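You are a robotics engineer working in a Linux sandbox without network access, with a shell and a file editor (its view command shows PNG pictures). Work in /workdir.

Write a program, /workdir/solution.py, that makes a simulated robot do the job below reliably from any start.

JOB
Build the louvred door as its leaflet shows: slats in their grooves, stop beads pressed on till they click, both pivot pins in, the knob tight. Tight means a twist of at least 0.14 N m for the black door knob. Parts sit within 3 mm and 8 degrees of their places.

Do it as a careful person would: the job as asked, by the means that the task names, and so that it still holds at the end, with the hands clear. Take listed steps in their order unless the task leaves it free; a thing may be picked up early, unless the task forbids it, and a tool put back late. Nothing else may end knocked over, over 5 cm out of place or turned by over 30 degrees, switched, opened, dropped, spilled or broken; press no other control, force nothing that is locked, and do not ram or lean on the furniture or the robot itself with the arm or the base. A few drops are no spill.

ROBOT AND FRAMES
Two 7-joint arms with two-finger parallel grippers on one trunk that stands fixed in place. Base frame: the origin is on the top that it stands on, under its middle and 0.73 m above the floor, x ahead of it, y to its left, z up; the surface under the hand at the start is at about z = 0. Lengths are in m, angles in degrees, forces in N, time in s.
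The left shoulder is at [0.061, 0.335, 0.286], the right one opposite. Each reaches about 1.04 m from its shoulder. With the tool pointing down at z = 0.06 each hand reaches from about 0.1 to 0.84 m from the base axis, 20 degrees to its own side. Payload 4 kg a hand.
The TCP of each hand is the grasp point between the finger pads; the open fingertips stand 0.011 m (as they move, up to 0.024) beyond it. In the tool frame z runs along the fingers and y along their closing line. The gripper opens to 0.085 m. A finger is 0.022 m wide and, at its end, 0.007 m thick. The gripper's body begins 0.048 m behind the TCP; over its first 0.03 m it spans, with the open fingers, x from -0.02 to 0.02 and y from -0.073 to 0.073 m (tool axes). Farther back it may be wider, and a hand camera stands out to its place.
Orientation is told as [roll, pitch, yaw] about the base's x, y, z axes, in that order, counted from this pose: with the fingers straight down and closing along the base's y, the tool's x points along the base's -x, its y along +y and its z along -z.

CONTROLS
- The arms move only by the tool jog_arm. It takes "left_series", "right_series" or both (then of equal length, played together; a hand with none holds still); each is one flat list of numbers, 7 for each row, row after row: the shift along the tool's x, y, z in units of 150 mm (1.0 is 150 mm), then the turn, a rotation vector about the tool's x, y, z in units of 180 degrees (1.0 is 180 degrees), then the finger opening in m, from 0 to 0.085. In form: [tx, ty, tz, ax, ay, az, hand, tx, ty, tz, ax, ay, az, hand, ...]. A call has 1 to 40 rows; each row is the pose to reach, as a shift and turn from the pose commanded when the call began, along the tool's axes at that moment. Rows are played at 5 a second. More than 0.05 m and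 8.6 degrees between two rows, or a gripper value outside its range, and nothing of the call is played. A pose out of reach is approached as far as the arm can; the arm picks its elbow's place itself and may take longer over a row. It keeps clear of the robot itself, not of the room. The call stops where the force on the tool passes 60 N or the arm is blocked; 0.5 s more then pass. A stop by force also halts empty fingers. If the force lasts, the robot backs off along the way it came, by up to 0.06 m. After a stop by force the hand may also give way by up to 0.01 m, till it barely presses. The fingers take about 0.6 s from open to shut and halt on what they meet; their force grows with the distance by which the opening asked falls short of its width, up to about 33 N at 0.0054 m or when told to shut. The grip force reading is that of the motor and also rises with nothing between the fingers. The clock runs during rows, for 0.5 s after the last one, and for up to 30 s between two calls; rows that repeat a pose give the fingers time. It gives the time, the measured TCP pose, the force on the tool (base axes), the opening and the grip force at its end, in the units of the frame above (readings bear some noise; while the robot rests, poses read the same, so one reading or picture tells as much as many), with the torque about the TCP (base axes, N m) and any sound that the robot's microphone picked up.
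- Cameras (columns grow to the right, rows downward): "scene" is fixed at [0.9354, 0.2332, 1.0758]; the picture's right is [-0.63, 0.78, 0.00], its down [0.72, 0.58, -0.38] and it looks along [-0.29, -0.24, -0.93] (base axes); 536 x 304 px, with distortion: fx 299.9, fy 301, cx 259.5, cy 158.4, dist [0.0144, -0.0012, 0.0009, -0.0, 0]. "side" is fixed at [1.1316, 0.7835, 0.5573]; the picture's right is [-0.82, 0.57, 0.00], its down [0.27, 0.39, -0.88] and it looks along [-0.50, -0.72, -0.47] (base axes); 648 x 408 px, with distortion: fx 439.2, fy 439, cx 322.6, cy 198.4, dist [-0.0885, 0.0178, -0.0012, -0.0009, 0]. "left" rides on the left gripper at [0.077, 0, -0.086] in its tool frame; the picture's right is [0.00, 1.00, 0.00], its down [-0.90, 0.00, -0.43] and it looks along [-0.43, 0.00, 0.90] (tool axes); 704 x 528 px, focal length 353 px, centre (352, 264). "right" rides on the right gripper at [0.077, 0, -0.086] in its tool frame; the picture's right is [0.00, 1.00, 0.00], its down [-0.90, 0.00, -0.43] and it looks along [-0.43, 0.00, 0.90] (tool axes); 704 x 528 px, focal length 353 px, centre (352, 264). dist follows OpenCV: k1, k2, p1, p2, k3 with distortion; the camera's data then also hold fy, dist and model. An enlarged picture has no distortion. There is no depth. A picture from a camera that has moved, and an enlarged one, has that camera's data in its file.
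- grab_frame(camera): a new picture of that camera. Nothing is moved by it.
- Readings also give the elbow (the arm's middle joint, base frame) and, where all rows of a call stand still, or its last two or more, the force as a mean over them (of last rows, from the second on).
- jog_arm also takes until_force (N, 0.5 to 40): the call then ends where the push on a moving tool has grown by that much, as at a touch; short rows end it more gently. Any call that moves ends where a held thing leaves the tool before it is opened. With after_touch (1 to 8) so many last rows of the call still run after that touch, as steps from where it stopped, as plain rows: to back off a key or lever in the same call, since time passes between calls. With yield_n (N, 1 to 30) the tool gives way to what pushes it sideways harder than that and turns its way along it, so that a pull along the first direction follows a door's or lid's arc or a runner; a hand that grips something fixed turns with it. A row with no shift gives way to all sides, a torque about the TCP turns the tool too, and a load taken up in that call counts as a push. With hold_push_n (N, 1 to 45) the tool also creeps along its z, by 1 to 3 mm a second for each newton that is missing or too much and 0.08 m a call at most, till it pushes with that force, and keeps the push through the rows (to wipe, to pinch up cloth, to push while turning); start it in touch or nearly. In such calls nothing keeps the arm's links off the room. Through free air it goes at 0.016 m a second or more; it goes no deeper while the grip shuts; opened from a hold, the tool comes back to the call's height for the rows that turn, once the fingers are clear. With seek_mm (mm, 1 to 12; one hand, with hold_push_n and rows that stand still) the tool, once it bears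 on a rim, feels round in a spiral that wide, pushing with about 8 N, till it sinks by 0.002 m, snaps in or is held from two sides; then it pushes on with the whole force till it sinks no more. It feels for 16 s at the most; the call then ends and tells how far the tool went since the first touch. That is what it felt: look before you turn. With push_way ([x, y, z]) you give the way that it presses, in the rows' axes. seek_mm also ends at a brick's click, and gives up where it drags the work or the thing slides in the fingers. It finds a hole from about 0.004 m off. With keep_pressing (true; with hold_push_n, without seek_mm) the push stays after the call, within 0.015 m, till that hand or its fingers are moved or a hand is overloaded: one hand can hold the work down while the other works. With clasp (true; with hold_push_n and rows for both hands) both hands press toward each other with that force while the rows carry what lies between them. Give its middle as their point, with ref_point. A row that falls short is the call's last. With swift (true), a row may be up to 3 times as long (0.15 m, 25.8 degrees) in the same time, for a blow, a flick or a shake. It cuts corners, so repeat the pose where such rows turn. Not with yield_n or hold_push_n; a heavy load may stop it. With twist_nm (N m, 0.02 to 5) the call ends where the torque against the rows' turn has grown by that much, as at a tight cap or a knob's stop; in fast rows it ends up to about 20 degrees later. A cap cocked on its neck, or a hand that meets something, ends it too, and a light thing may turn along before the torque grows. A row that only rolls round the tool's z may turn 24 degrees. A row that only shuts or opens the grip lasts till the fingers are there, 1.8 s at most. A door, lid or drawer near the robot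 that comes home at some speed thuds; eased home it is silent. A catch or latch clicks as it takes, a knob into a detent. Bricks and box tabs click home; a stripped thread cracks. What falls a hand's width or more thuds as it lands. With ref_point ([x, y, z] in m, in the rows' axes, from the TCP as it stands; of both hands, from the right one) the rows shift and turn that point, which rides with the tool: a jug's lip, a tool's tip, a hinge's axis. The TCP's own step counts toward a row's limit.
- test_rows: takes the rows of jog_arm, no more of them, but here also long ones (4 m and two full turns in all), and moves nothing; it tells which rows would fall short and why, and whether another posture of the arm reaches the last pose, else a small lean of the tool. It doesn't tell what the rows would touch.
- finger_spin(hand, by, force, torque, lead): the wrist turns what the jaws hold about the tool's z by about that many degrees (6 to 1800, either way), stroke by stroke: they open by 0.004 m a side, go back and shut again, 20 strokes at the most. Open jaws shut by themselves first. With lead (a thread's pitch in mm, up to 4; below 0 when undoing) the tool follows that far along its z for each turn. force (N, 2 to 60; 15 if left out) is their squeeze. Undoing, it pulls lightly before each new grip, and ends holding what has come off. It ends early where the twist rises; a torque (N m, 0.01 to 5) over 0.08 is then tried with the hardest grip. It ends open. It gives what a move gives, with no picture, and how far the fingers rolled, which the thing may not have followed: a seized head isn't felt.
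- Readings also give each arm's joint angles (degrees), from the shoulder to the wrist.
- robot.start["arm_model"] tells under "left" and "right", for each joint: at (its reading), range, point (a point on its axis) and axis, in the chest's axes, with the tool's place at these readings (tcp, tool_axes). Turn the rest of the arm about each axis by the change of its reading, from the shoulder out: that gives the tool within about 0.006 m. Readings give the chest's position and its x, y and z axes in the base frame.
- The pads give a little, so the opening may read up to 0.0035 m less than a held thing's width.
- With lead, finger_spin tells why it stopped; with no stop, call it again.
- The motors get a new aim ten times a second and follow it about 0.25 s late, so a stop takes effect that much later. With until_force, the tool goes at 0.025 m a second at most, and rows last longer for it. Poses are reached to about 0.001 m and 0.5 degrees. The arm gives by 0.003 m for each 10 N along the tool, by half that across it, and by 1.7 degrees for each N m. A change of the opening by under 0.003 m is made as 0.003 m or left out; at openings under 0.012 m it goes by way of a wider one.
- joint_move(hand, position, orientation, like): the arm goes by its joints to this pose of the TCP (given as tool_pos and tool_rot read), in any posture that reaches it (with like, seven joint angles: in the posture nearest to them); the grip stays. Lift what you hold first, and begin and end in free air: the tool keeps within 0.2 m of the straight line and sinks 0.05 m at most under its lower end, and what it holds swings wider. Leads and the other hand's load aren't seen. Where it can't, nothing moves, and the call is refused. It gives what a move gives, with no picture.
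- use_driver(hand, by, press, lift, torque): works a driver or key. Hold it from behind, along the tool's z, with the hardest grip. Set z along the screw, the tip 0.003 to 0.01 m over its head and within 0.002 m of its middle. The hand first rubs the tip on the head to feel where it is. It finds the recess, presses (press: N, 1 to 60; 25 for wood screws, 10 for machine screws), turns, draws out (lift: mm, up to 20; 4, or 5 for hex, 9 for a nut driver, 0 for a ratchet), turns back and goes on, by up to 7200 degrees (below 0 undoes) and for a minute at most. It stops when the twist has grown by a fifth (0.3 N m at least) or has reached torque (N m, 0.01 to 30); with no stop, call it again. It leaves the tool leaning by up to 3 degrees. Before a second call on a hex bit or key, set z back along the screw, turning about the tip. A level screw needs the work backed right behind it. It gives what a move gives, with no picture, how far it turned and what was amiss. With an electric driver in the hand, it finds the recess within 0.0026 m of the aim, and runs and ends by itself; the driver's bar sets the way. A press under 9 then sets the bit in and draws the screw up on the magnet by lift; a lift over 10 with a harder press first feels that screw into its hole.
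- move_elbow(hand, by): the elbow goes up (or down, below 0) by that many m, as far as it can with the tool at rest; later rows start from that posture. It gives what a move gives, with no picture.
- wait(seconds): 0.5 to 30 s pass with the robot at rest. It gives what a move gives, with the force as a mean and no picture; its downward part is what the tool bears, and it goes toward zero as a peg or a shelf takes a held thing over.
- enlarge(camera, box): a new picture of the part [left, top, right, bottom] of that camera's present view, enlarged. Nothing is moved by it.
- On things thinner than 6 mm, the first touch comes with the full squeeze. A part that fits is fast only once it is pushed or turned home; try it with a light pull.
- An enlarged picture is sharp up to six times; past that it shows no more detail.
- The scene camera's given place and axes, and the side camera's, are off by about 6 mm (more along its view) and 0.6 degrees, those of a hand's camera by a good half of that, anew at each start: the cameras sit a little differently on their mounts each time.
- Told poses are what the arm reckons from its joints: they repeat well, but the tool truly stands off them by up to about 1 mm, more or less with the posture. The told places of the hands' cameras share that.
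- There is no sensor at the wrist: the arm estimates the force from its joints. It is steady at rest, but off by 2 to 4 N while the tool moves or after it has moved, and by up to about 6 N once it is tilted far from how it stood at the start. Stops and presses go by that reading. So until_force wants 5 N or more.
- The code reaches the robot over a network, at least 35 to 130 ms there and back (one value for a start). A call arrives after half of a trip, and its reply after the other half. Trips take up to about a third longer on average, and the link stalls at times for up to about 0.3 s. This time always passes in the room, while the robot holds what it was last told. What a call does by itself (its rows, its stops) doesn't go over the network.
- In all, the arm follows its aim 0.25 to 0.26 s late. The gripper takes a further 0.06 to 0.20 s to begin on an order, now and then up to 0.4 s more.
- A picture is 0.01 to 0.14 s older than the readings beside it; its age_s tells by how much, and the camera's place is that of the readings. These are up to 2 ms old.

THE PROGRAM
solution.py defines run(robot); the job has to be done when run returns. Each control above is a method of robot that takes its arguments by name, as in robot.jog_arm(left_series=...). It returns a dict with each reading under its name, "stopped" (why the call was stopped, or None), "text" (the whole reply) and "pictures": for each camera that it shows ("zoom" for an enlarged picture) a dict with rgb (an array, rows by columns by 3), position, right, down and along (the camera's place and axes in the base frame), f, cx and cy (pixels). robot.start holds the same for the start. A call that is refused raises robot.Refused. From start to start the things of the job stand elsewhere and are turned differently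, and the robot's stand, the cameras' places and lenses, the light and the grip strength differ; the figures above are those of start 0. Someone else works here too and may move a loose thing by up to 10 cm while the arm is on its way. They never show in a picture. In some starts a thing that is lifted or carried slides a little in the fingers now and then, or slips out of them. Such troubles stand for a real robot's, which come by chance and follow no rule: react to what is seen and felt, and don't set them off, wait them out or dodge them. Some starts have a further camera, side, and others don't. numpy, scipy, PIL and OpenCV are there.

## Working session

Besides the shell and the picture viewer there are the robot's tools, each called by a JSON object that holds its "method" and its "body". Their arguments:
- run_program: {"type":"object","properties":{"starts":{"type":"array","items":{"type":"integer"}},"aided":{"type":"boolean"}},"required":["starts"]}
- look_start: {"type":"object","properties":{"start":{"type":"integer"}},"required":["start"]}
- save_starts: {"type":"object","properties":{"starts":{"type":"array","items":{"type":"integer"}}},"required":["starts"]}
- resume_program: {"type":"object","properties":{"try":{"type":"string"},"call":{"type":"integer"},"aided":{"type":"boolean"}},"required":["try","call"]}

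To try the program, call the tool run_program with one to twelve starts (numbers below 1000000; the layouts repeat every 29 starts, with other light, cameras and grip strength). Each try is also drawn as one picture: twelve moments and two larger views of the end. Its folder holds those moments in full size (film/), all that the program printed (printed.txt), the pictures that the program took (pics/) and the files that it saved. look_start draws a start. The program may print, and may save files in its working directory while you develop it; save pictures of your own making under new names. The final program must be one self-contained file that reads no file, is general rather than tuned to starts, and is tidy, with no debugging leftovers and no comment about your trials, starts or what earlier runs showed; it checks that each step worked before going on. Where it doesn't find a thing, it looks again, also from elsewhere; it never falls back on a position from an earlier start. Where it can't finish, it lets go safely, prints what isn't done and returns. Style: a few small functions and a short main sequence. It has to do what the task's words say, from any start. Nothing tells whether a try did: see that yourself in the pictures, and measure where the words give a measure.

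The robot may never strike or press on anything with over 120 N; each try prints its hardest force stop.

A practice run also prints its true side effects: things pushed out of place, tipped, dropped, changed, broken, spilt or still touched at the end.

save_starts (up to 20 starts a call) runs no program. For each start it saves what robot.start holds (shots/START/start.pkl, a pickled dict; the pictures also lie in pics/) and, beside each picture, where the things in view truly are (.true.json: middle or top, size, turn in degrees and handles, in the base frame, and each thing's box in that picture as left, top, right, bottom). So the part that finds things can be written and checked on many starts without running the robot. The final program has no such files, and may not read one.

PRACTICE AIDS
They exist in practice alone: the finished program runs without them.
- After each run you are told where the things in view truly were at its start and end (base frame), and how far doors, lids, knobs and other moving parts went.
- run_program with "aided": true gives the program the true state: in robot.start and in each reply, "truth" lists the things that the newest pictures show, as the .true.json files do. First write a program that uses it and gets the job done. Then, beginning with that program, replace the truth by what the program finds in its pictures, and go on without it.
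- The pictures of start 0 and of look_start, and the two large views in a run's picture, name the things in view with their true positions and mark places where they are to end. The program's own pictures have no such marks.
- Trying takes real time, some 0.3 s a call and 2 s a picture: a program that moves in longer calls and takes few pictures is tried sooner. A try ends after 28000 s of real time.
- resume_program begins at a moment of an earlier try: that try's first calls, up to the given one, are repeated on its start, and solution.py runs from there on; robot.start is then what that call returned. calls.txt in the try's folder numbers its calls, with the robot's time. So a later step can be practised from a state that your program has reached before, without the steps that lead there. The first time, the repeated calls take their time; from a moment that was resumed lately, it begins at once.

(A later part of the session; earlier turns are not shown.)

{"method": "run_program", "body": {"starts": [36,39,41,48,54,56]}}

```text
start 36: the program ran to its end; ended at 807 s after 402 calls; force stops 0; side effects: none; picture: runs/022_start36/film.png
truly, at the start (base frame, m): white louvre slat middle [0.505, -0.146, 0.028], turned -180.0 degrees; white louvre slat middle [0.505, -0.176, 0.028], turned -180.0 degrees; white louvre slat middle [0.505, -0.206, 0.028], turned -180.0 degrees; white louvre slat middle [0.505, -0.236, 0.028], turned -180.0 degrees; white louvre slat middle [0.505, -0.266, 0.028], turned -180.0 degrees; white louvre slat middle [0.505, -0.296, 0.028], turned -180.0 degrees; white louvre slat middle [0.505, 0.366, 0.028], turned -180.0 degrees; white louvre slat middle [0.505, 0.396, 0.028], turned -180.0 degrees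; white louvre slat middle [0.505, 0.426, 0.028], turned -180.0 degrees; white louvre slat middle [0.505, 0.456, 0.028], turned -180.0 degrees; white louvre slat middle [0.505, 0.486, 0.028], turned -180.0 degrees; white louvre slat middle [0.505, 0.516, 0.028], turned -180.0 degrees; pivot pin middle [0.641, -0.224, 0.029], turned 0.0 degrees; pivot pin middle [0.641, 0.444, 0.029], turned 180.0 degrees; green stop bead middle [0.715, -0.21, 0.025], turned 90.0 degrees; green stop bead middle [0.715, -0.015, 0.025], turned 90.0 degrees
truly, at the end (base frame, m): white louvre slat middle [0.535, -0.047, 0.043], turned 90.0 degrees; white louvre slat middle [0.535, -0.023, 0.043], turned 90.0 degrees; white louvre slat middle [0.535, 0.001, 0.043], turned 90.0 degrees; white louvre slat middle [0.534, 0.025, 0.043], turned 90.0 degrees; white louvre slat middle [0.534, 0.049, 0.043], turned 90.0 degrees; white louvre slat middle [0.535, 0.073, 0.043], turned 90.0 degrees; white louvre slat middle [0.535, 0.145, 0.043], turned 90.0 degrees; white louvre slat middle [0.534, 0.169, 0.043], turned 90.0 degrees; white louvre slat middle [0.535, 0.193, 0.043], turned 90.0 degrees; white louvre slat middle [0.535, 0.217, 0.043], turned 90.0 degrees; white louvre slat middle [0.534, 0.241, 0.043], turned 90.0 degrees; white louvre slat middle [0.534, 0.265, 0.043], turned 90.0 degrees; pivot pin middle [0.625, -0.099, 0.043], turned -14.0 degrees; pivot pin middle [0.625, 0.317, 0.043], turned -167.0 degrees; green stop bead middle [0.618, 0.013, 0.066], turned 90.0 degrees; green stop bead middle [0.452, 0.013, 0.066], turned 90.0 degrees
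0.25  0.71  0.02 -0.    0.   -0.  ] 1.0
pin [-0.57  0.71 -0.33  0.   -1.26 -0.42] 0.52
swing left [-11.9, 44.5, -8.2, 73.0, 6.5, 62.9, 63.3] [0.3471, 0.396, 0.587]
swing left [-8.3, 43.2, -0.9, 72.1, 0.6, 64.8, 37.4] [0.344, 0.3768, 0.5931]
swing left [-4.2, 42.0, 6.6, 71.2, -4.7, 66.9, 10.7] [0.3411, 0.3559, 0.5979]
park left [-20.1, 25.9, 7.5, 84.7, -3.6, 69.5, 28.5] False
swing right [12.2, 45.8, -3.8, 70.0, 2.9, 64.5, 43.8] [0.355, -0.272, 0.58]
swing right [16.0, 44.4, 3.5, 69.6, -2.6, 65.9, 17.4] [0.3439, -0.254, 0.5861]
swing right [19.7, 44.0, 10.7, 67.7, -7.6, 69.2, -9.2] [0.3382, -0.236, 0.5881]
park right [10.9, 20.3, 12.0, 93.8, -4.6, 66.2, 2.3] False
KEEP pins 547.7
== fit_knob ['', ''] 547.7
swing right [11.0, 20.4, 12.0, 93.7, -4.6, 66.3, 2.1] [0.2059, -0.3069, 0.68]
elbow [48.3, 59.3, 32.9, 32.5, -18.4, 77.3, -122.2] [47.9, 59.0, 30.8, 32.7, -16.4, 76.9, -122.7] 554.6
swing right [42.0, 57.9, 6.9, 32.4, 5.4, 76.0, 20.2] [0.329, -0.0951, 0.5079]
swing right [43.3, 57.7, 11.3, 33.1, 1.7, 75.2, -8.7] [0.3229, -0.089, 0.5101]
swing right [44.4, 57.9, 15.6, 33.0, -2.1, 75.5, -37.2] [0.3189, -0.0842, 0.5081]
door [-0.57  0.17 -0.67  0.    0.    0.11] 0.95
search knob 138.78 3.56 [138.78  -3.05  25.71  -1.45   0.42 -16.39] 0.94
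swing right [44.0, 58.3, 15.4, 32.0, -2.4, 76.5, -37.0] [0.322, -0.085, 0.5061]
park right [13.0, 20.3, 15.2, 94.2, -6.1, 66.1, 3.3] False
pick knob [-0.1   0.88  0.17 -0.09 -0.57] 0.86
grip 31.7 [ 0.04  0.28 -0.23  0.07 -0.2  -0.19]
swing left [21.3, 54.6, 4.3, 45.4, -3.6, 80.0, -18.3] [0.382, 0.2101, 0.5289]
held [-0.2  -0.26  0.16  1.01  0.9  -0.  ] 0.82 31.7
door [-0.48 -0.12  0.01  0.02  0.    0.09] 0.97
on [-0.12 -0.04  4.32  0.21 -0.3  -0.16] [1.  0.1 3.5]
knob [-0.71 -0.22  4.37  0.11  0.6  -0.  ] 0.64
door [ 0.04 -0.18  0.15  0.02  0.    0.12] 0.96
['time: 664.9', 'fingers rolled: 720.0', 'strokes: 5'] [-0.71 -0.94 -1.15]
['time: 724.4', 'fingers rolled: 720.0', 'strokes: 5'] [-0.45 -0.72 -2.05]
['time: 791.8', 'fingers rolled: 684.0', 'strokes: 6', 'stopped: the twist at the wrist rose to the torque asked for'] [-0.65 -0.15 -2.55]
knob [-0.9  -0.67 -1.61  0.11  0.63 -0.  ] 0.65
door [-0.26 -0.62 -0.11  0.02  0.    0.01] 0.97
The door is built.
swing left [25.7, 35.9, 1.6, 83.1, -1.0, 60.8, -23.9] [0.285, 0.2279, 0.627]
park left [-20.4, 26.1, 6.7, 84.5, -3.1, 69.9, 27.5] False
swing right [13.4, 20.4, 15.0, 94.0, -5.5, 66.2, 3.1] [0.2059, -0.3009, 0.6798]
park right [13.3, 20.5, 15.0, 93.7, -5.5, 66.5, 3.1] False

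start 39: the program ran to its end; ended at 922 s after 497 calls; force stops 0; side effects: none; picture: runs/022_start39/film.png
truly, at the start (base frame, m): white louvre slat middle [0.555, -0.346, 0.028], turned -180.0 degrees; white louvre slat middle [0.555, -0.376, 0.028], turned -180.0 degrees; white louvre slat middle [0.555, -0.406, 0.028], turned -180.0 degrees; white louvre slat middle [0.555, -0.436, 0.028], turned -180.0 degrees; white louvre slat middle [0.555, -0.466, 0.028], turned -180.0 degrees; white louvre slat middle [0.555, -0.496, 0.028], turned -180.0 degrees; white louvre slat middle [0.555, 0.166, 0.028], turned -180.0 degrees; white louvre slat middle [0.555, 0.196, 0.028], turned -180.0 degrees; white louvre slat middle [0.555, 0.226, 0.028], turned -180.0 degrees; white louvre slat middle [0.555, 0.256, 0.028], turned -180.0 degrees; white louvre slat middle [0.555, 0.286, 0.028], turned -180.0 degrees; white louvre slat middle [0.555, 0.316, 0.028], turned -180.0 degrees; pivot pin middle [0.691, -0.424, 0.029], turned 0.0 degrees; pivot pin middle [0.691, 0.244, 0.029], turned 180.0 degrees; green stop bead middle [0.765, -0.41, 0.025], turned 90.0 degrees; green stop bead middle [0.765, -0.215, 0.025], turned 90.0 degrees
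truly, at the end (base frame, m): white louvre slat middle [0.587, -0.247, 0.043], turned 90.0 degrees; white louvre slat middle [0.585, -0.223, 0.043], turned 90.0 degrees; white louvre slat middle [0.586, -0.199, 0.043], turned 90.0 degrees; white louvre slat middle [0.586, -0.175, 0.043], turned 90.0 degrees; white louvre slat middle [0.586, -0.15, 0.043], turned 90.0 degrees; white louvre slat middle [0.586, -0.127, 0.043], turned 90.0 degrees; white louvre slat middle [0.585, -0.054, 0.043], turned 90.0 degrees; white louvre slat middle [0.586, -0.03, 0.043], turned 90.0 degrees; white louvre slat middle [0.586, -0.006, 0.043], turned 90.0 degrees; white louvre slat middle [0.586, 0.017, 0.043], turned 90.0 degrees; white louvre slat middle [0.585, 0.041, 0.043], turned 90.0 degrees; white louvre slat middle [0.585, 0.066, 0.043], turned 90.0 degrees; pivot pin middle [0.677, -0.297, 0.043], turned -11.0 degrees; pivot pin middle [0.675, 0.118, 0.043], turned -166.0 degrees; green stop bead middle [0.669, -0.186, 0.066], turned 90.0 degrees; green stop bead middle [0.503, -0.187, 0.066], turned 90.0 degrees
0.02 -0.   -0.    0.33] 1.0
pin [-0.42 -0.16 -0.28  0.   -1.3   0.03] 0.54
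swing left [5.7, 52.7, -13.8, 56.9, 11.3, 71.5, 42.4] [0.3931, 0.303, 0.5419]
swing left [8.4, 51.2, -7.2, 56.1, 5.6, 72.9, 15.5] [0.384, 0.2879, 0.55]
swing left [11.4, 50.4, -0.4, 54.4, 0.3, 75.3, -11.6] [0.379, 0.2711, 0.554]
park left [-0.5, 26.6, -0.7, 83.5, 0.3, 70.0, -0.6] False
swing right [-5.1, 50.4, 0.6, 60.1, -0.5, 69.4, 65.3] [0.3829, -0.3639, 0.5538]
swing right [-2.1, 49.4, 7.2, 59.3, -5.6, 71.5, 38.6] [0.3799, -0.3471, 0.559]
swing right [0.7, 48.9, 13.7, 58.1, -10.6, 73.9, 11.5] [0.3781, -0.3321, 0.5609]
park right [-10.8, 31.3, 16.5, 76.6, -8.8, 73.4, 27.4] False
KEEP pins 661.7
== fit_knob ['', ''] 661.7
swing right [-10.7, 31.4, 16.5, 76.4, -8.8, 73.6, 27.3] [0.2761, -0.377, 0.6441]
elbow [29.8, 60.2, 43.3, 32.8, -34.4, 78.3, -97.9] [24.3, 58.3, 19.6, 31.9, -12.6, 75.7, -104.4] 669.6
swing right [19.0, 58.3, -2.1, 31.2, 7.4, 75.3, 39.1] [0.4001, -0.2192, 0.5069]
swing right [20.0, 58.9, 2.1, 29.5, 3.6, 76.8, 10.5] [0.3999, -0.212, 0.5028]
swing right [21.2, 58.1, 6.3, 31.5, -0.1, 75.2, -18.6] [0.3951, -0.2061, 0.5082]
door [-0.1   0.68 -0.    0.    0.    0.42] 0.83
search knob 203.02 13.72 [202.15 -13.35  26.94  -0.51   5.12  63.43] 0.92
swing right [20.9, 58.1, 6.0, 31.5, -0.4, 75.2, -18.3] [0.396, -0.2079, 0.5077]
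park right [-18.1, 31.3, 4.3, 75.7, -2.2, 73.4, 22.3] False
pick knob [ 0.36  0.45 -0.86 -0.18 -0.06] 0.93
grip 31.2 [ 0.57 -0.22 -0.45 -0.07  0.3   0.13]
swing right [20.7, 60.5, 5.7, 35.3, -0.4, 69.4, -18.3] [0.4049, -0.2061, 0.4932]
held [-0.5   0.22 -0.38 -0.22  0.07  0.  ] 0.84 31.2
door [ 0.03  0.95  0.02 -0.01 -0.    0.39] 0.96
on [-0.62  0.07  3.78  0.15  0.   -0.01] [-3.9 -2.4  5.2]
knob [-1.13  1.43  3.43 -0.76  0.37  0.  ] 0.61
door [ 0.13  1.29 -0.04  0.   -0.    0.35] 0.98
['time: 782.9', 'fingers rolled: 720.0', 'strokes: 6'] [-0.16 -0.55 -0.76]
['time: 843.9', 'fingers rolled: 720.0', 'strokes: 6'] [ 0.18 -0.91 -2.06]
['time: 910.7', 'fingers rolled: 701.0', 'strokes: 7', 'stopped: the twist at the wrist rose to the torque asked for'] [ 0.71 -1.52 -3.95]
knob [-1.07 -0.17 -2.96 -0.04  0.26  0.  ] 0.64
door [ 0.16 -0.4  -0.38 -0.02 -0.01  0.24] 0.99
The door is built.
swing left [-0.3, 26.4, -0.7, 83.9, 0.5, 69.4, -0.4] [0.247, 0.336, 0.6628]
park left [-0.5, 26.8, -0.7, 83.2, 0.4, 70.1, -0.2] False
swing right [24.6, 43.0, 0.3, 69.4, -0.2, 67.7, -24.3] [0.323, -0.2161, 0.5939]
park right [-18.9, 30.8, 3.0, 76.6, -1.7, 72.6, 21.6] False

start 41: the program ran to its end; ended at 1038 s after 513 calls; force stops 0; side effects: none; picture: runs/022_start41/film.png
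truly, at the start (base frame, m): white louvre slat middle [0.605, -0.246, 0.028], turned -178.0 degrees; white louvre slat middle [0.605, -0.276, 0.028], turned -178.0 degrees; white louvre slat middle [0.605, -0.306, 0.028], turned -178.0 degrees; white louvre slat middle [0.605, -0.336, 0.028], turned -178.0 degrees; white louvre slat middle [0.605, -0.366, 0.028], turned -178.0 degrees; white louvre slat middle [0.605, -0.396, 0.028], turned -178.0 degrees; white louvre slat middle [0.605, 0.266, 0.028], turned -178.0 degrees; white louvre slat middle [0.605, 0.296, 0.028], turned -178.0 degrees; white louvre slat middle [0.605, 0.326, 0.028], turned -178.0 degrees; white louvre slat middle [0.605, 0.356, 0.028], turned -178.0 degrees; white louvre slat middle [0.605, 0.386, 0.028], turned -178.0 degrees; white louvre slat middle [0.605, 0.416, 0.028], turned -178.0 degrees; pivot pin middle [0.741, -0.324, 0.029], turned 0.0 degrees; pivot pin middle [0.741, 0.344, 0.029], turned 180.0 degrees; green stop bead middle [0.815, -0.31, 0.025], turned 90.0 degrees; green stop bead middle [0.815, -0.115, 0.025], turned 90.0 degrees
truly, at the end (base frame, m): white louvre slat middle [0.637, -0.145, 0.043], turned 90.0 degrees; white louvre slat middle [0.636, -0.121, 0.043], turned 90.0 degrees; white louvre slat middle [0.636, -0.097, 0.043], turned 90.0 degrees; white louvre slat middle [0.636, -0.073, 0.043], turned 90.0 degrees; white louvre slat middle [0.636, -0.049, 0.043], turned 90.0 degrees; white louvre slat middle [0.636, -0.025, 0.043], turned 90.0 degrees; white louvre slat middle [0.635, 0.047, 0.043], turned 90.0 degrees; white louvre slat middle [0.636, 0.071, 0.043], turned 90.0 degrees; white louvre slat middle [0.634, 0.095, 0.043], turned 90.0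 degrees; white louvre slat middle [0.635, 0.119, 0.043], turned 90.0 degrees; white louvre slat middle [0.635, 0.143, 0.043], turned 90.0 degrees; white louvre slat middle [0.635, 0.167, 0.043], turned 90.0 degrees; pivot pin middle [0.727, -0.196, 0.043], turned -11.0 degrees; pivot pin middle [0.724, 0.219, 0.043], turned -167.0 degrees; green stop bead middle [0.719, -0.085, 0.066], turned 90.0 degrees; green stop bead middle [0.553, -0.086, 0.066], turned 90.0 degrees
.6, 10.0]  None
door [0.65 0.62 0.03 0.   0.   0.41] 0.87
pin [-0.69 -0.41 -0.42  0.   -1.31  1.13] 0.9
door [-0.03  1.47  0.01 -0.   -0.    0.39] 1.0
pin [-0.4  -0.4  -0.73  0.   -1.01  0.71] 0.52
swing left [-1.4, 59.1, -10.9, 42.6, 9.5, 79.1, 53.7] [0.42, 0.344, 0.5031]
swing left [0.4, 57.8, -5.3, 42.1, 4.7, 80.1, 25.8] [0.416, 0.3332, 0.511]
swing left [2.1, 57.7, 0.1, 39.3, 0.0, 83.3, -1.9] [0.4151, 0.3229, 0.5109]
park left [-11.1, 34.8, -0.6, 69.3, 0.4, 76.1, 10.6] False
swing right [-0.1, 59.2, -11.9, 42.4, 10.3, 79.1, 51.9] [0.421, -0.3361, 0.502]
swing right [2.0, 58.4, -6.2, 40.6, 5.5, 81.4, 23.8] [0.418, -0.323, 0.5071]
swing right [3.5, 57.8, -1.0, 38.9, 0.8, 83.4, -4.2] [0.4162, -0.3139, 0.5099]
park right [-9.6, 34.1, -1.7, 70.7, 1.0, 75.0, 7.8] False
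KEEP pins 772.0
== fit_knob ['', ''] 772.0
swing right [-9.6, 34.2, -1.7, 70.5, 1.0, 75.2, 7.8] [0.292, -0.375, 0.6341]
swing right [-8.3, 37.5, -16.7, 72.2, 10.2, 72.0, 51.6] [0.311, -0.372, 0.621]
swing right [-4.2, 36.6, -9.3, 72.7, 5.7, 71.2, 24.9] [0.3089, -0.354, 0.6241]
swing right [-0.3, 36.1, -2.0, 73.1, 1.1, 70.8, -1.6] [0.3081, -0.3361, 0.626]
door [ 0.71  1.39  0.1   0.   -0.    0.31] 0.83
search knob -30.62 330.04 [ -29.37 -330.26   26.19    0.86    0.72   -0.01] 0.9
swing right [0.1, 36.0, -1.8, 73.3, 1.3, 70.6, -2.2] [0.3069, -0.335, 0.6261]
park right [-9.7, 34.4, -1.4, 70.2, 0.5, 75.5, 8.3] False
pick knob [-0.24 -0.49 -0.16  0.03 -0.08] 0.92
grip 31.6 [1.   0.1  0.11 0.08 0.1  0.13]
swing right [-0.8, 39.0, -2.9, 77.3, 2.0, 63.6, -2.4] [0.3241, -0.3392, 0.613]
held [-0.86 -0.07 -0.59 -0.04  0.49  0.  ] 0.86 31.6
door [ 0.18  0.99 -0.19 -0.02 -0.    0.41] 0.98
on [-1.24  0.04  4.22 -0.16  0.3   0.17] [-2.6 -0.4  5.6]
knob [-0.95  1.17  3.81 -0.12  0.66  0.  ] 0.61
door [ 0.23  1.02 -0.   -0.01 -0.    0.3 ] 0.98
['time: 896.8', 'fingers rolled: 720.0', 'strokes: 6'] [ 0.02  0.13 -2.19]
['time: 958.0', 'fingers rolled: 720.0', 'strokes: 6'] [-0.53  0.42 -2.38]
['time: 1026.8', 'fingers rolled: 687.0', 'strokes: 7', 'stopped: the twist at the wrist rose to the torque asked for'] [ 0.18  0.5  -3.49]
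knob [-0.58  1.41 -1.98 -0.19  0.58 -0.  ] 0.62
door [ 0.41  1.24 -0.11 -0.02 -0.01  0.34] 0.98
The door is built.
swing left [-11.1, 34.9, -0.6, 69.2, 0.4, 76.1, 10.6] [0.2951, 0.381, 0.6311]
park left [-11.2, 34.3, -0.6, 70.4, 0.1, 74.9, 10.3] False
swing right [30.6, 57.8, 0.8, 38.6, -0.8, 83.7, -30.3] [0.3691, -0.153, 0.51]
park right [-8.0, 34.0, 1.2, 70.8, -0.7, 74.8, 9.1] False

start 48: the program ran to its end; ended at 1094 s after 576 calls; force stops 0; side effects: none; picture: runs/022_start48/film.png
truly, at the start (base frame, m): white louvre slat middle [0.555, -0.246, 0.028], turned -178.0 degrees; white louvre slat middle [0.555, -0.276, 0.028], turned -178.0 degrees; white louvre slat middle [0.555, -0.306, 0.028], turned -178.0 degrees; white louvre slat middle [0.555, -0.336, 0.028], turned -178.0 degrees; white louvre slat middle [0.555, -0.366, 0.028], turned -178.0 degrees; white louvre slat middle [0.555, -0.396, 0.028], turned -178.0 degrees; white louvre slat middle [0.555, 0.266, 0.028], turned -178.0 degrees; white louvre slat middle [0.555, 0.296, 0.028], turned -178.0 degrees; white louvre slat middle [0.555, 0.326, 0.028], turned -178.0 degrees; white louvre slat middle [0.555, 0.356, 0.028], turned -178.0 degrees; white louvre slat middle [0.555, 0.386, 0.028], turned -178.0 degrees; white louvre slat middle [0.555, 0.416, 0.028], turned -178.0 degrees; pivot pin middle [0.691, -0.324, 0.029], turned 0.0 degrees; pivot pin middle [0.691, 0.344, 0.029], turned 180.0 degrees; green stop bead middle [0.765, -0.31, 0.025], turned 90.0 degrees; green stop bead middle [0.765, -0.115, 0.025], turned 90.0 degrees
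truly, at the end (base frame, m): white louvre slat middle [0.586, -0.146, 0.043], turned 90.0 degrees; white louvre slat middle [0.586, -0.122, 0.043], turned 90.0 degrees; white louvre slat middle [0.585, -0.098, 0.043], turned 90.0 degrees; white louvre slat middle [0.586, -0.049, 0.043], turned -90.0 degrees; white louvre slat middle [0.586, -0.073, 0.043], turned 90.0 degrees; white louvre slat middle [0.585, -0.025, 0.043], turned 90.0 degrees; white louvre slat middle [0.586, 0.046, 0.043], turned 90.0 degrees; white louvre slat middle [0.585, 0.07, 0.043], turned 90.0 degrees; white louvre slat middle [0.586, 0.095, 0.043], turned 90.0 degrees; white louvre slat middle [0.585, 0.118, 0.043], turned 90.0 degrees; white louvre slat middle [0.584, 0.142, 0.043], turned 90.0 degrees; white louvre slat middle [0.585, 0.167, 0.043], turned 90.0 degrees; pivot pin middle [0.677, -0.197, 0.043], turned -11.0 degrees; pivot pin middle [0.675, 0.219, 0.043], turned -167.0 degrees; green stop bead middle [0.669, -0.085, 0.066], turned 90.0 degrees; green stop bead middle [0.503, -0.086, 0.066], turned 90.0 degrees
1  0.03 -0.   -0.    0.23] 0.98
pin [-0.43  0.63 -0.52 -0.   -1.26 -0.32] 0.46
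swing left [-3.7, 50.9, -13.8, 60.6, 11.5, 69.7, 50.8] [0.385, 0.3569, 0.5521]
swing left [-0.9, 49.7, -7.1, 59.3, 5.7, 71.4, 24.7] [0.38, 0.3409, 0.559]
swing left [2.0, 48.5, -0.3, 58.4, 0.0, 73.1, -2.3] [0.3752, 0.3239, 0.5648]
park left [-11.7, 28.1, -0.2, 80.9, 0.3, 71.0, 11.5] False
swing right [2.3, 50.0, -3.7, 61.1, 2.7, 68.7, 54.5] [0.3819, -0.3232, 0.5558]
swing right [5.7, 49.6, 3.5, 58.9, -2.4, 71.9, 26.9] [0.3803, -0.303, 0.5579]
swing right [8.1, 48.2, 9.7, 59.2, -7.8, 72.9, 0.7] [0.372, -0.2909, 0.5659]
park right [-2.7, 27.6, 10.6, 82.0, -5.1, 70.8, 13.9] False
KEEP pins 828.1
== fit_knob ['', ''] 828.1
swing right [-2.6, 27.6, 10.6, 82.0, -5.1, 70.8, 13.8] [0.256, -0.344, 0.6579]
elbow [20.9, 31.6, 32.0, 85.2, -17.3, 68.2, -76.2] [14.7, 30.4, 21.7, 84.9, -11.6, 67.1, -80.9] 834.7
swing right [-8.0, 30.8, -14.4, 83.5, 7.9, 66.9, 52.3] [0.2711, -0.365, 0.6481]
swing right [-3.6, 29.8, -7.2, 84.5, 3.8, 65.6, 25.8] [0.268, -0.3477, 0.651]
swing right [1.2, 29.6, 0.1, 84.3, 0.0, 66.2, -1.2] [0.2681, -0.3309, 0.6521]
door [ 0.5   1.26 -0.2   0.    0.    0.26] 0.78
search knob -29.68 329.63 [ -29.37 -329.24   26.27    1.51    1.42    0.  ] 0.92
swing right [1.2, 29.6, 0.1, 84.3, 0.0, 66.2, -1.1] [0.2681, -0.3309, 0.6521]
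park right [-8.7, 27.7, 1.2, 81.8, -0.6, 70.5, 10.0] False
pick knob [-0.26 -0.28  0.12  0.07 -0.31] 0.98
grip 31.6 [ 0.82 -0.52 -0.21  0.01  0.2  -0.13]
swing right [1.6, 32.7, 0.5, 89.2, 0.1, 57.9, -1.0] [0.2869, -0.329, 0.6401]
held [-0.33  0.81 -0.68  0.14  0.77 -0.  ] 0.88 31.6
door [ 0.18  1.12  0.03 -0.02  0.    0.34] 0.99
on [-0.68 -0.16  3.57 -0.19  0.1   0.05] [-3.6 -0.8  6.2]
knob [-0.24  1.2   3.36 -0.41  0.6   0.  ] 0.71
door [ 0.66  0.95 -0.57 -0.03 -0.    0.26] 0.96
['time: 951.8', 'fingers rolled: 720.0', 'strokes: 6'] [-0.76  0.39 -1.73]
['time: 1012.9', 'fingers rolled: 720.0', 'strokes: 6'] [-0.87  0.99 -2.82]
['time: 1082.5', 'fingers rolled: 687.0', 'strokes: 7', 'stopped: the twist at the wrist rose to the torque asked for'] [-1.03  0.28 -3.52]
knob [-0.09  1.26 -2.   -0.53  0.39 -0.  ] 0.74
door [ 0.48  0.95 -0.4  -0.03 -0.    0.2 ] 0.98
The door is built.
swing left [-12.1, 28.0, -0.3, 81.2, -0.1, 70.6, 11.9] [0.2522, 0.3771, 0.6569]
park left [-11.7, 28.2, -0.2, 81.0, 0.3, 70.8, 11.5] False
swing right [33.1, 49.8, 0.8, 55.3, -0.5, 74.9, -32.7] [0.3318, -0.1589, 0.557]
park right [-8.0, 27.5, 2.5, 82.3, -1.4, 70.0, 10.6] False

start 54: the program ran to its end; ended at 849 s after 428 calls; force stops 0; side effects: none; picture: runs/022_start54/film.png
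truly, at the start (base frame, m): white louvre slat middle [0.555, -0.246, 0.028], turned -178.0 degrees; white louvre slat middle [0.555, -0.276, 0.028], turned -178.0 degrees; white louvre slat middle [0.555, -0.306, 0.028], turned -178.0 degrees; white louvre slat middle [0.555, -0.336, 0.028], turned -178.0 degrees; white louvre slat middle [0.555, -0.366, 0.028], turned -178.0 degrees; white louvre slat middle [0.555, -0.396, 0.028], turned -178.0 degrees; white louvre slat middle [0.555, 0.266, 0.028], turned -178.0 degrees; white louvre slat middle [0.555, 0.296, 0.028], turned -178.0 degrees; white louvre slat middle [0.555, 0.326, 0.028], turned -178.0 degrees; white louvre slat middle [0.555, 0.356, 0.028], turned -178.0 degrees; white louvre slat middle [0.555, 0.386, 0.028], turned -178.0 degrees; white louvre slat middle [0.555, 0.416, 0.028], turned -178.0 degrees; pivot pin middle [0.691, -0.324, 0.029], turned 0.0 degrees; pivot pin middle [0.691, 0.344, 0.029], turned 180.0 degrees; green stop bead middle [0.765, -0.31, 0.025], turned 90.0 degrees; green stop bead middle [0.765, -0.115, 0.025], turned 90.0 degrees
truly, at the end (base frame, m): white louvre slat middle [0.586, -0.145, 0.043], turned 90.0 degrees; white louvre slat middle [0.586, -0.121, 0.043], turned 90.0 degrees; white louvre slat middle [0.586, -0.097, 0.043], turned 90.0 degrees; white louvre slat middle [0.586, -0.073, 0.043], turned 90.0 degrees; white louvre slat middle [0.585, -0.049, 0.043], turned 90.0 degrees; white louvre slat middle [0.585, -0.025, 0.043], turned 90.0 degrees; white louvre slat middle [0.586, 0.047, 0.043], turned 90.0 degrees; white louvre slat middle [0.586, 0.071, 0.043], turned 90.0 degrees; white louvre slat middle [0.586, 0.095, 0.043], turned 90.0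 degrees; white louvre slat middle [0.586, 0.119, 0.043], turned 90.0 degrees; white louvre slat middle [0.586, 0.143, 0.043], turned 90.0 degrees; white louvre slat middle [0.586, 0.167, 0.043], turned 90.0 degrees; pivot pin middle [0.676, -0.196, 0.043], turned -14.0 degrees; pivot pin middle [0.676, 0.219, 0.043], turned -168.0 degrees; green stop bead middle [0.669, -0.085, 0.066], turned 90.0 degrees; green stop bead middle [0.503, -0.085, 0.066], turned 90.0 degrees
  None
door [1.13 1.3  0.07 0.   0.   0.15] 1.0
pin [-0.58 -0.18 -0.61  0.   -1.15 -0.3 ] 0.87
door [ 0.48  1.45  0.    0.    0.   -0.11] 1.0
pin [-0.82  0.81 -0.34 -0.   -0.74 -0.71] 0.54
swing left [3.7, 50.1, 3.4, 60.8, -2.7, 69.4, 59.5] [0.3831, 0.3151, 0.5549]
swing left [6.4, 49.3, 9.8, 59.6, -8.1, 71.7, 32.6] [0.3789, 0.3001, 0.559]
swing left [9.0, 48.8, 16.3, 58.7, -13.0, 74.0, 5.5] [0.3749, 0.2859, 0.5621]
park left [0.5, 28.5, 19.5, 81.5, -9.5, 71.6, 19.9] False
swing right [-0.5, 51.0, -10.4, 59.9, 8.6, 69.9, 50.9] [0.3862, -0.3381, 0.552]
swing right [2.4, 49.7, -3.8, 58.8, 2.8, 71.7, 24.4] [0.3809, -0.322, 0.5581]
swing right [5.4, 48.7, 3.1, 57.7, -2.5, 73.7, -2.8] [0.376, -0.3061, 0.563]
park right [-6.5, 27.7, 5.0, 81.9, -2.6, 70.7, 11.7] False
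KEEP pins 587.0
== fit_knob ['', ''] 587.0
swing right [-6.6, 27.4, 4.9, 82.4, -2.6, 70.0, 12.1] [0.2519, -0.3579, 0.6589]
swing right [-6.4, 30.5, -12.0, 83.9, 6.5, 66.6, 53.2] [0.27, -0.359, 0.649]
swing right [-2.2, 29.7, -4.9, 84.6, 2.6, 65.7, 27.1] [0.2682, -0.3429, 0.6521]
swing right [2.4, 29.7, 2.4, 84.1, -1.4, 66.5, -0.1] [0.269, -0.3269, 0.6508]
door [ 0.73  1.81 -0.12  0.    0.   -0.11] 0.76
search knob -30.35 330.09 [ -28.53 -328.26   27.21   -0.29    2.67  -89.98] 0.92
swing right [2.3, 29.4, 2.2, 84.7, -1.3, 65.7, 0.4] [0.267, -0.327, 0.6521]
park right [-7.5, 27.4, 3.3, 82.3, -1.8, 70.2, 11.3] False
pick knob [-0.08  0.04 -0.42  0.   -0.15] 0.98
grip 31.2 [ 0.24  0.34 -0.31 -0.04  0.3  -0.1 ]
swing right [2.7, 33.0, 2.3, 88.6, -1.3, 58.5, -0.1] [0.289, -0.324, 0.6391]
held [-0.43  0.01 -0.86 -0.04  0.65  0.  ] 0.79 31.2
door [ 1.09  1.67 -0.06 -0.01  0.   -0.13] 0.97
on [-0.92 -0.19  4.3  -0.15 -0.    0.13] [-3.7 -1.9  6.1]
knob [ 0.23  1.16  4.1  -0.84  0.51  0.  ] 0.65
door [ 0.9   0.98 -0.17 -0.03 -0.   -0.03] 0.97
['time: 709.3', 'fingers rolled: 720.0', 'strokes: 6'] [-0.69  0.59 -2.13]
['time: 769.0', 'fingers rolled: 720.0', 'strokes: 6'] [-0.39  0.59 -3.53]
['time: 838.2', 'fingers rolled: 693.0', 'strokes: 7', 'stopped: the twist at the wrist rose to the torque asked for'] [-0.38  0.61 -4.03]
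knob [ 0.15  1.7  -1.43 -0.29  0.37  0.  ] 0.66
door [ 0.9   1.54  0.05 -0.03 -0.    0.05] 0.97
The door is built.
swing left [0.5, 28.5, 19.3, 81.4, -9.4, 71.7, 19.8] [0.2629, 0.334, 0.6539]
park left [0.1, 28.6, 19.3, 81.3, -9.7, 71.7, 19.9] False
swing right [33.1, 49.8, 0.6, 55.5, -0.4, 74.6, -32.7] [0.3319, -0.1589, 0.5568]
park right [-8.1, 27.7, 2.4, 81.8, -1.2, 70.7, 10.6] False

start 56: the program ran to its end; ended at 884 s after 427 calls; force stops 0; side effects: none; picture: runs/022_start56/film.png
truly, at the start (base frame, m): white louvre slat middle [0.555, -0.196, 0.028], turned -177.0 degrees; white louvre slat middle [0.555, -0.226, 0.028], turned -177.0 degrees; white louvre slat middle [0.555, -0.256, 0.028], turned -177.0 degrees; white louvre slat middle [0.555, -0.286, 0.028], turned -177.0 degrees; white louvre slat middle [0.555, -0.316, 0.028], turned -177.0 degrees; white louvre slat middle [0.555, -0.346, 0.028], turned -177.0 degrees; white louvre slat middle [0.555, 0.316, 0.028], turned -177.0 degrees; white louvre slat middle [0.555, 0.346, 0.028], turned -177.0 degrees; white louvre slat middle [0.555, 0.376, 0.028], turned -177.0 degrees; white louvre slat middle [0.555, 0.406, 0.028], turned -177.0 degrees; white louvre slat middle [0.555, 0.436, 0.028], turned -177.0 degrees; white louvre slat middle [0.555, 0.466, 0.028], turned -177.0 degrees; pivot pin middle [0.691, -0.274, 0.029], turned 0.0 degrees; pivot pin middle [0.691, 0.394, 0.029], turned 180.0 degrees; green stop bead middle [0.765, -0.26, 0.025], turned 90.0 degrees; green stop bead middle [0.765, -0.065, 0.025], turned 90.0 degrees
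truly, at the end (base frame, m): white louvre slat middle [0.584, -0.095, 0.043], turned 90.0 degrees; white louvre slat middle [0.585, -0.071, 0.043], turned 90.0 degrees; white louvre slat middle [0.584, -0.047, 0.043], turned 90.0 degrees; white louvre slat middle [0.585, -0.023, 0.043], turned 90.0 degrees; white louvre slat middle [0.585, 0.001, 0.043], turned 90.0 degrees; white louvre slat middle [0.585, 0.025, 0.043], turned 90.0 degrees; white louvre slat middle [0.584, 0.097, 0.043], turned 90.0 degrees; white louvre slat middle [0.584, 0.121, 0.043], turned 90.0 degrees; white louvre slat middle [0.584, 0.145, 0.043], turned 90.0 degrees; white louvre slat middle [0.584, 0.169, 0.043], turned 90.0 degrees; white louvre slat middle [0.585, 0.193, 0.043], turned 90.0 degrees; white louvre slat middle [0.584, 0.217, 0.043], turned 90.0 degrees; pivot pin middle [0.675, -0.146, 0.043], turned -13.0 degrees; pivot pin middle [0.674, 0.269, 0.043], turned -166.0 degrees; green stop bead middle [0.667, -0.035, 0.066], turned 90.0 degrees; green stop bead middle [0.501, -0.035, 0.066], turned 90.0 degrees
, 0.5591]
swing left [-1.7, 48.4, 2.0, 58.4, -1.7, 73.3, 3.3] [0.374, 0.3451, 0.565]
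park left [-16.1, 29.5, 2.2, 78.7, -1.2, 71.8, 18.1] False
swing right [3.7, 51.7, -11.6, 58.6, 9.5, 70.4, 45.8] [0.3889, -0.3138, 0.547]
swing right [6.6, 50.7, -4.8, 56.9, 4.0, 72.8, 19.2] [0.384, -0.2981, 0.553]
swing right [9.3, 49.7, 1.7, 55.8, -1.5, 74.7, -7.6] [0.378, -0.2839, 0.5581]
park right [-2.6, 26.6, 1.7, 83.5, -0.9, 69.7, 4.7] False
KEEP pins 613.6
== fit_knob ['', ''] 613.6
swing right [-2.5, 26.8, 1.8, 83.4, -0.9, 69.8, 4.1] [0.2489, -0.344, 0.661]
swing right [-2.5, 31.1, -14.9, 83.3, 8.2, 66.5, 46.4] [0.2749, -0.3449, 0.647]
swing right [1.9, 30.4, -7.6, 83.2, 4.0, 66.7, 20.0] [0.2719, -0.3291, 0.6488]
swing right [6.6, 30.2, -0.3, 83.4, 0.2, 66.5, -6.7] [0.271, -0.3111, 0.649]
door [-0.53  1.7  -1.19  0.01  0.    0.23] 0.75
search knob -30.33 329.78 [ -29.05 -328.19   25.46   -2.68    1.29  -87.62] 0.92
swing right [6.7, 29.9, -0.2, 84.0, 0.2, 65.8, -7.2] [0.2688, -0.3109, 0.6509]
park right [-3.1, 27.1, 0.8, 82.6, -0.4, 70.4, 3.9] False
pick knob [ 0.05  0.61  0.32  0.19 -0.12] 0.93
grip 31.5 [ 0.16  0.25  0.17  0.12  0.   -0.21]
swing right [7.1, 33.5, 0.0, 87.7, 0.0, 58.8, -7.2] [0.2909, -0.307, 0.6372]
held [-0.54 -0.08 -0.22  0.28  0.73  0.  ] 0.91 31.5
door [ 0.    1.38  0.13 -0.   -0.    0.1 ] 0.98
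on [ 0.82 -0.32  9.52 -0.02 -0.2   0.26] [-1.6 -1.8  6.2]
   ! right 676.7 ['the right tool went since the first touch: [-0.003, 0.0002, -0.0062]', 'stopped in row 3 (right hand): it sank and bears again, or is held from two sides; the commanded pose is now the measured one'] [ 0.7 -0.9  0.2] [37.2, 56.9, 0.8, 52.6, -0.1, 69.6, -36.6]
on [-1.85 -0.11  3.31 -0.02 -1.1  -0.14] [ 0.7 -0.9  0.2]
knob [-1.28  1.52  3.86 -0.45  0.6   0.  ] 0.63
door [-0.19  1.36 -0.05 -0.02 -0.01  0.11] 0.98
['time: 744.6', 'fingers rolled: 720.0', 'strokes: 6'] [-0.52 -0.35 -2.34]
['time: 804.8', 'fingers rolled: 720.0', 'strokes: 6'] [-0.93 -0.09 -3.24]
['time: 871.6', 'fingers rolled: 687.0', 'strokes: 7', 'stopped: the twist at the wrist rose to the torque asked for'] [-0.53 -0.15 -3.93]
knob [-1.21  1.23 -1.9  -0.19  0.49  0.  ] 0.63
door [-0.2   1.02  0.11 -0.02 -0.    0.05] 0.98
The door is built.
swing left [-15.9, 29.6, 2.2, 78.6, -1.1, 71.9, 18.0] [0.258, 0.392, 0.652]
park left [-16.0, 29.6, 2.2, 78.5, -1.1, 71.9, 18.1] False
swing right [36.4, 55.1, 0.4, 44.6, -0.9, 80.4, -36.0] [0.3411, -0.1299, 0.5271]
park right [-2.5, 27.0, 1.9, 82.6, -0.8, 70.3, 4.6] False
```

```bash
cd /workdir
for s in 36 39 41 48 54 56; do echo "--- $s"; grep -n "trying again\|^search\|   !" runs/022_start$s/printed.txt | cut -c1-170 | grep -v "stopped in row.*sank" | head -20; done
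```

```text
--- 36
123:search knob 170.0 80.0 [138.78  -3.56  26.5   -0.6    0.97  82.23] 0.88
215:search knob 138.78 3.56 [138.78  -3.05  25.71  -1.45   0.42 -16.39] 0.94
--- 39
31:a slat slid in the fingers; trying again
36:   ! left 117.7 ["stopped in row 7 (left hand): the force on the tool changed by as much as was asked; the commanded pose now lies on the row's line, as far along as t
46:search slat 0 230 [-29.97 316.03  28.48  -0.2    0.07   0.19] 0.96
50:a slat slid in the fingers; trying again
64:search slat 0 230 [-30.47 315.81  27.87  -0.26  -0.     0.44] 0.96
146:a slat slid in the fingers; trying again
152:   ! right 368.7 ['stopped in row 12 (right hand): the held thing left the tool; the commanded pose is now the measured one'] [-0.4 -0.7  0.4] [-26.9, 26.4, -2.6, 111
160:search slat 0 230 [ -28.24 -315.97   28.41    0.26    0.04   -0.01] 0.95
177:search knob 170.0 80.0 [203.02 -13.72  26.89  -2.38  -0.75  -0.  ] 0.94
270:search knob 203.02 13.72 [202.15 -13.35  26.94  -0.51   5.12  63.43] 0.92
--- 41
124:search knob 170.0 80.0 [ 54.34 157.38  64.28  68.9   67.47 -69.95] 0.09
133:search knob 170 80 [ 122.5  -217.87   69.82   32.93   61.72  -43.09] 0.02
142:search knob 170 300 [114.63 339.23  26.3  -47.41  37.57  89.21] 0.02
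148:search knob 170 80 [ 55.16 158.09  66.53  63.27  64.54 -71.35] 0.09
154:search knob 0 130 [-33.   -70.55  63.28  40.58  39.94 -83.72] 0.07
160:search knob 0 360 [ -6.4  554.48  11.7   65.2   54.49 -82.18] 0.15
168:search knob 170 300 [  98.66 -249.31   26.62    0.58    1.74  -51.34] 0.86
269:search knob -30.62 330.04 [ -29.37 -330.26   26.19    0.86    0.72   -0.01] 0.9
--- 48
17:a slat slid in the fingers; trying again
30:search slat 0 230 [-28.71 255.27  29.49   0.32  -0.31   0.  ] 0.88
84:a slat slid in the fingers; trying again
89:   ! right 240.1 ["stopped in row 7 (right hand): the force on the tool changed by as much as was asked; the commanded pose now lies on the row's line, as far along as
100:search slat 0 230 [ -29.99 -255.35   27.81    0.08   -0.08   -0.3 ] 0.89
129:   ! right 328.2 ['stopped in row 4 (right hand): the held thing left the tool; the commanded pose is now the measured one'] [1.3 0.8 0.7] [25.4, 25.7, 16.3, 118.1, 1
130:the right hand was stopped: stopped in row 4 (right hand): the held thing left the tool; the commanded pose is now the measured one; trying again
141:search slat 0 230 [ -37.27 -356.97   25.85   95.19   -0.32    0.23] 1.0
157:search slat 0 230 [ -37.58 -356.84   26.2    93.68   -0.03    0.28] 0.99
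211:search knob 170.0 80.0 [ 133.4  -130.28   51.93  -19.47   36.79  -88.06] 0.23
220:search knob 170 80 [ 135.13 -163.72   25.95    1.83   -3.3   -89.97] 0.79
317:search knob -29.68 329.63 [ -29.37 -329.24   26.27    1.51    1.42    0.  ] 0.92
--- 54
122:search knob 170.0 80.0 [ 116.29 -126.62   49.34 -111.81   -0.73  140.01] 0.03
131:search knob 170 80 [ 107.6  -244.52   27.09   -3.      2.11   49.37] 0.85
228:search knob -30.35 330.09 [ -28.53 -328.26   27.21   -0.29    2.67  -89.98] 0.92
--- 56
121:search knob 170.0 80.0 [ 117.04  135.73   50.71 -107.7    -0.13  142.44] 0.01
130:search knob 170 80 [  82.01 -280.88   26.1    -2.57    3.62   67.23] 0.86
227:search knob -30.33 329.78 [ -29.05 -328.19   25.46   -2.68    1.29  -87.62] 0.92
```

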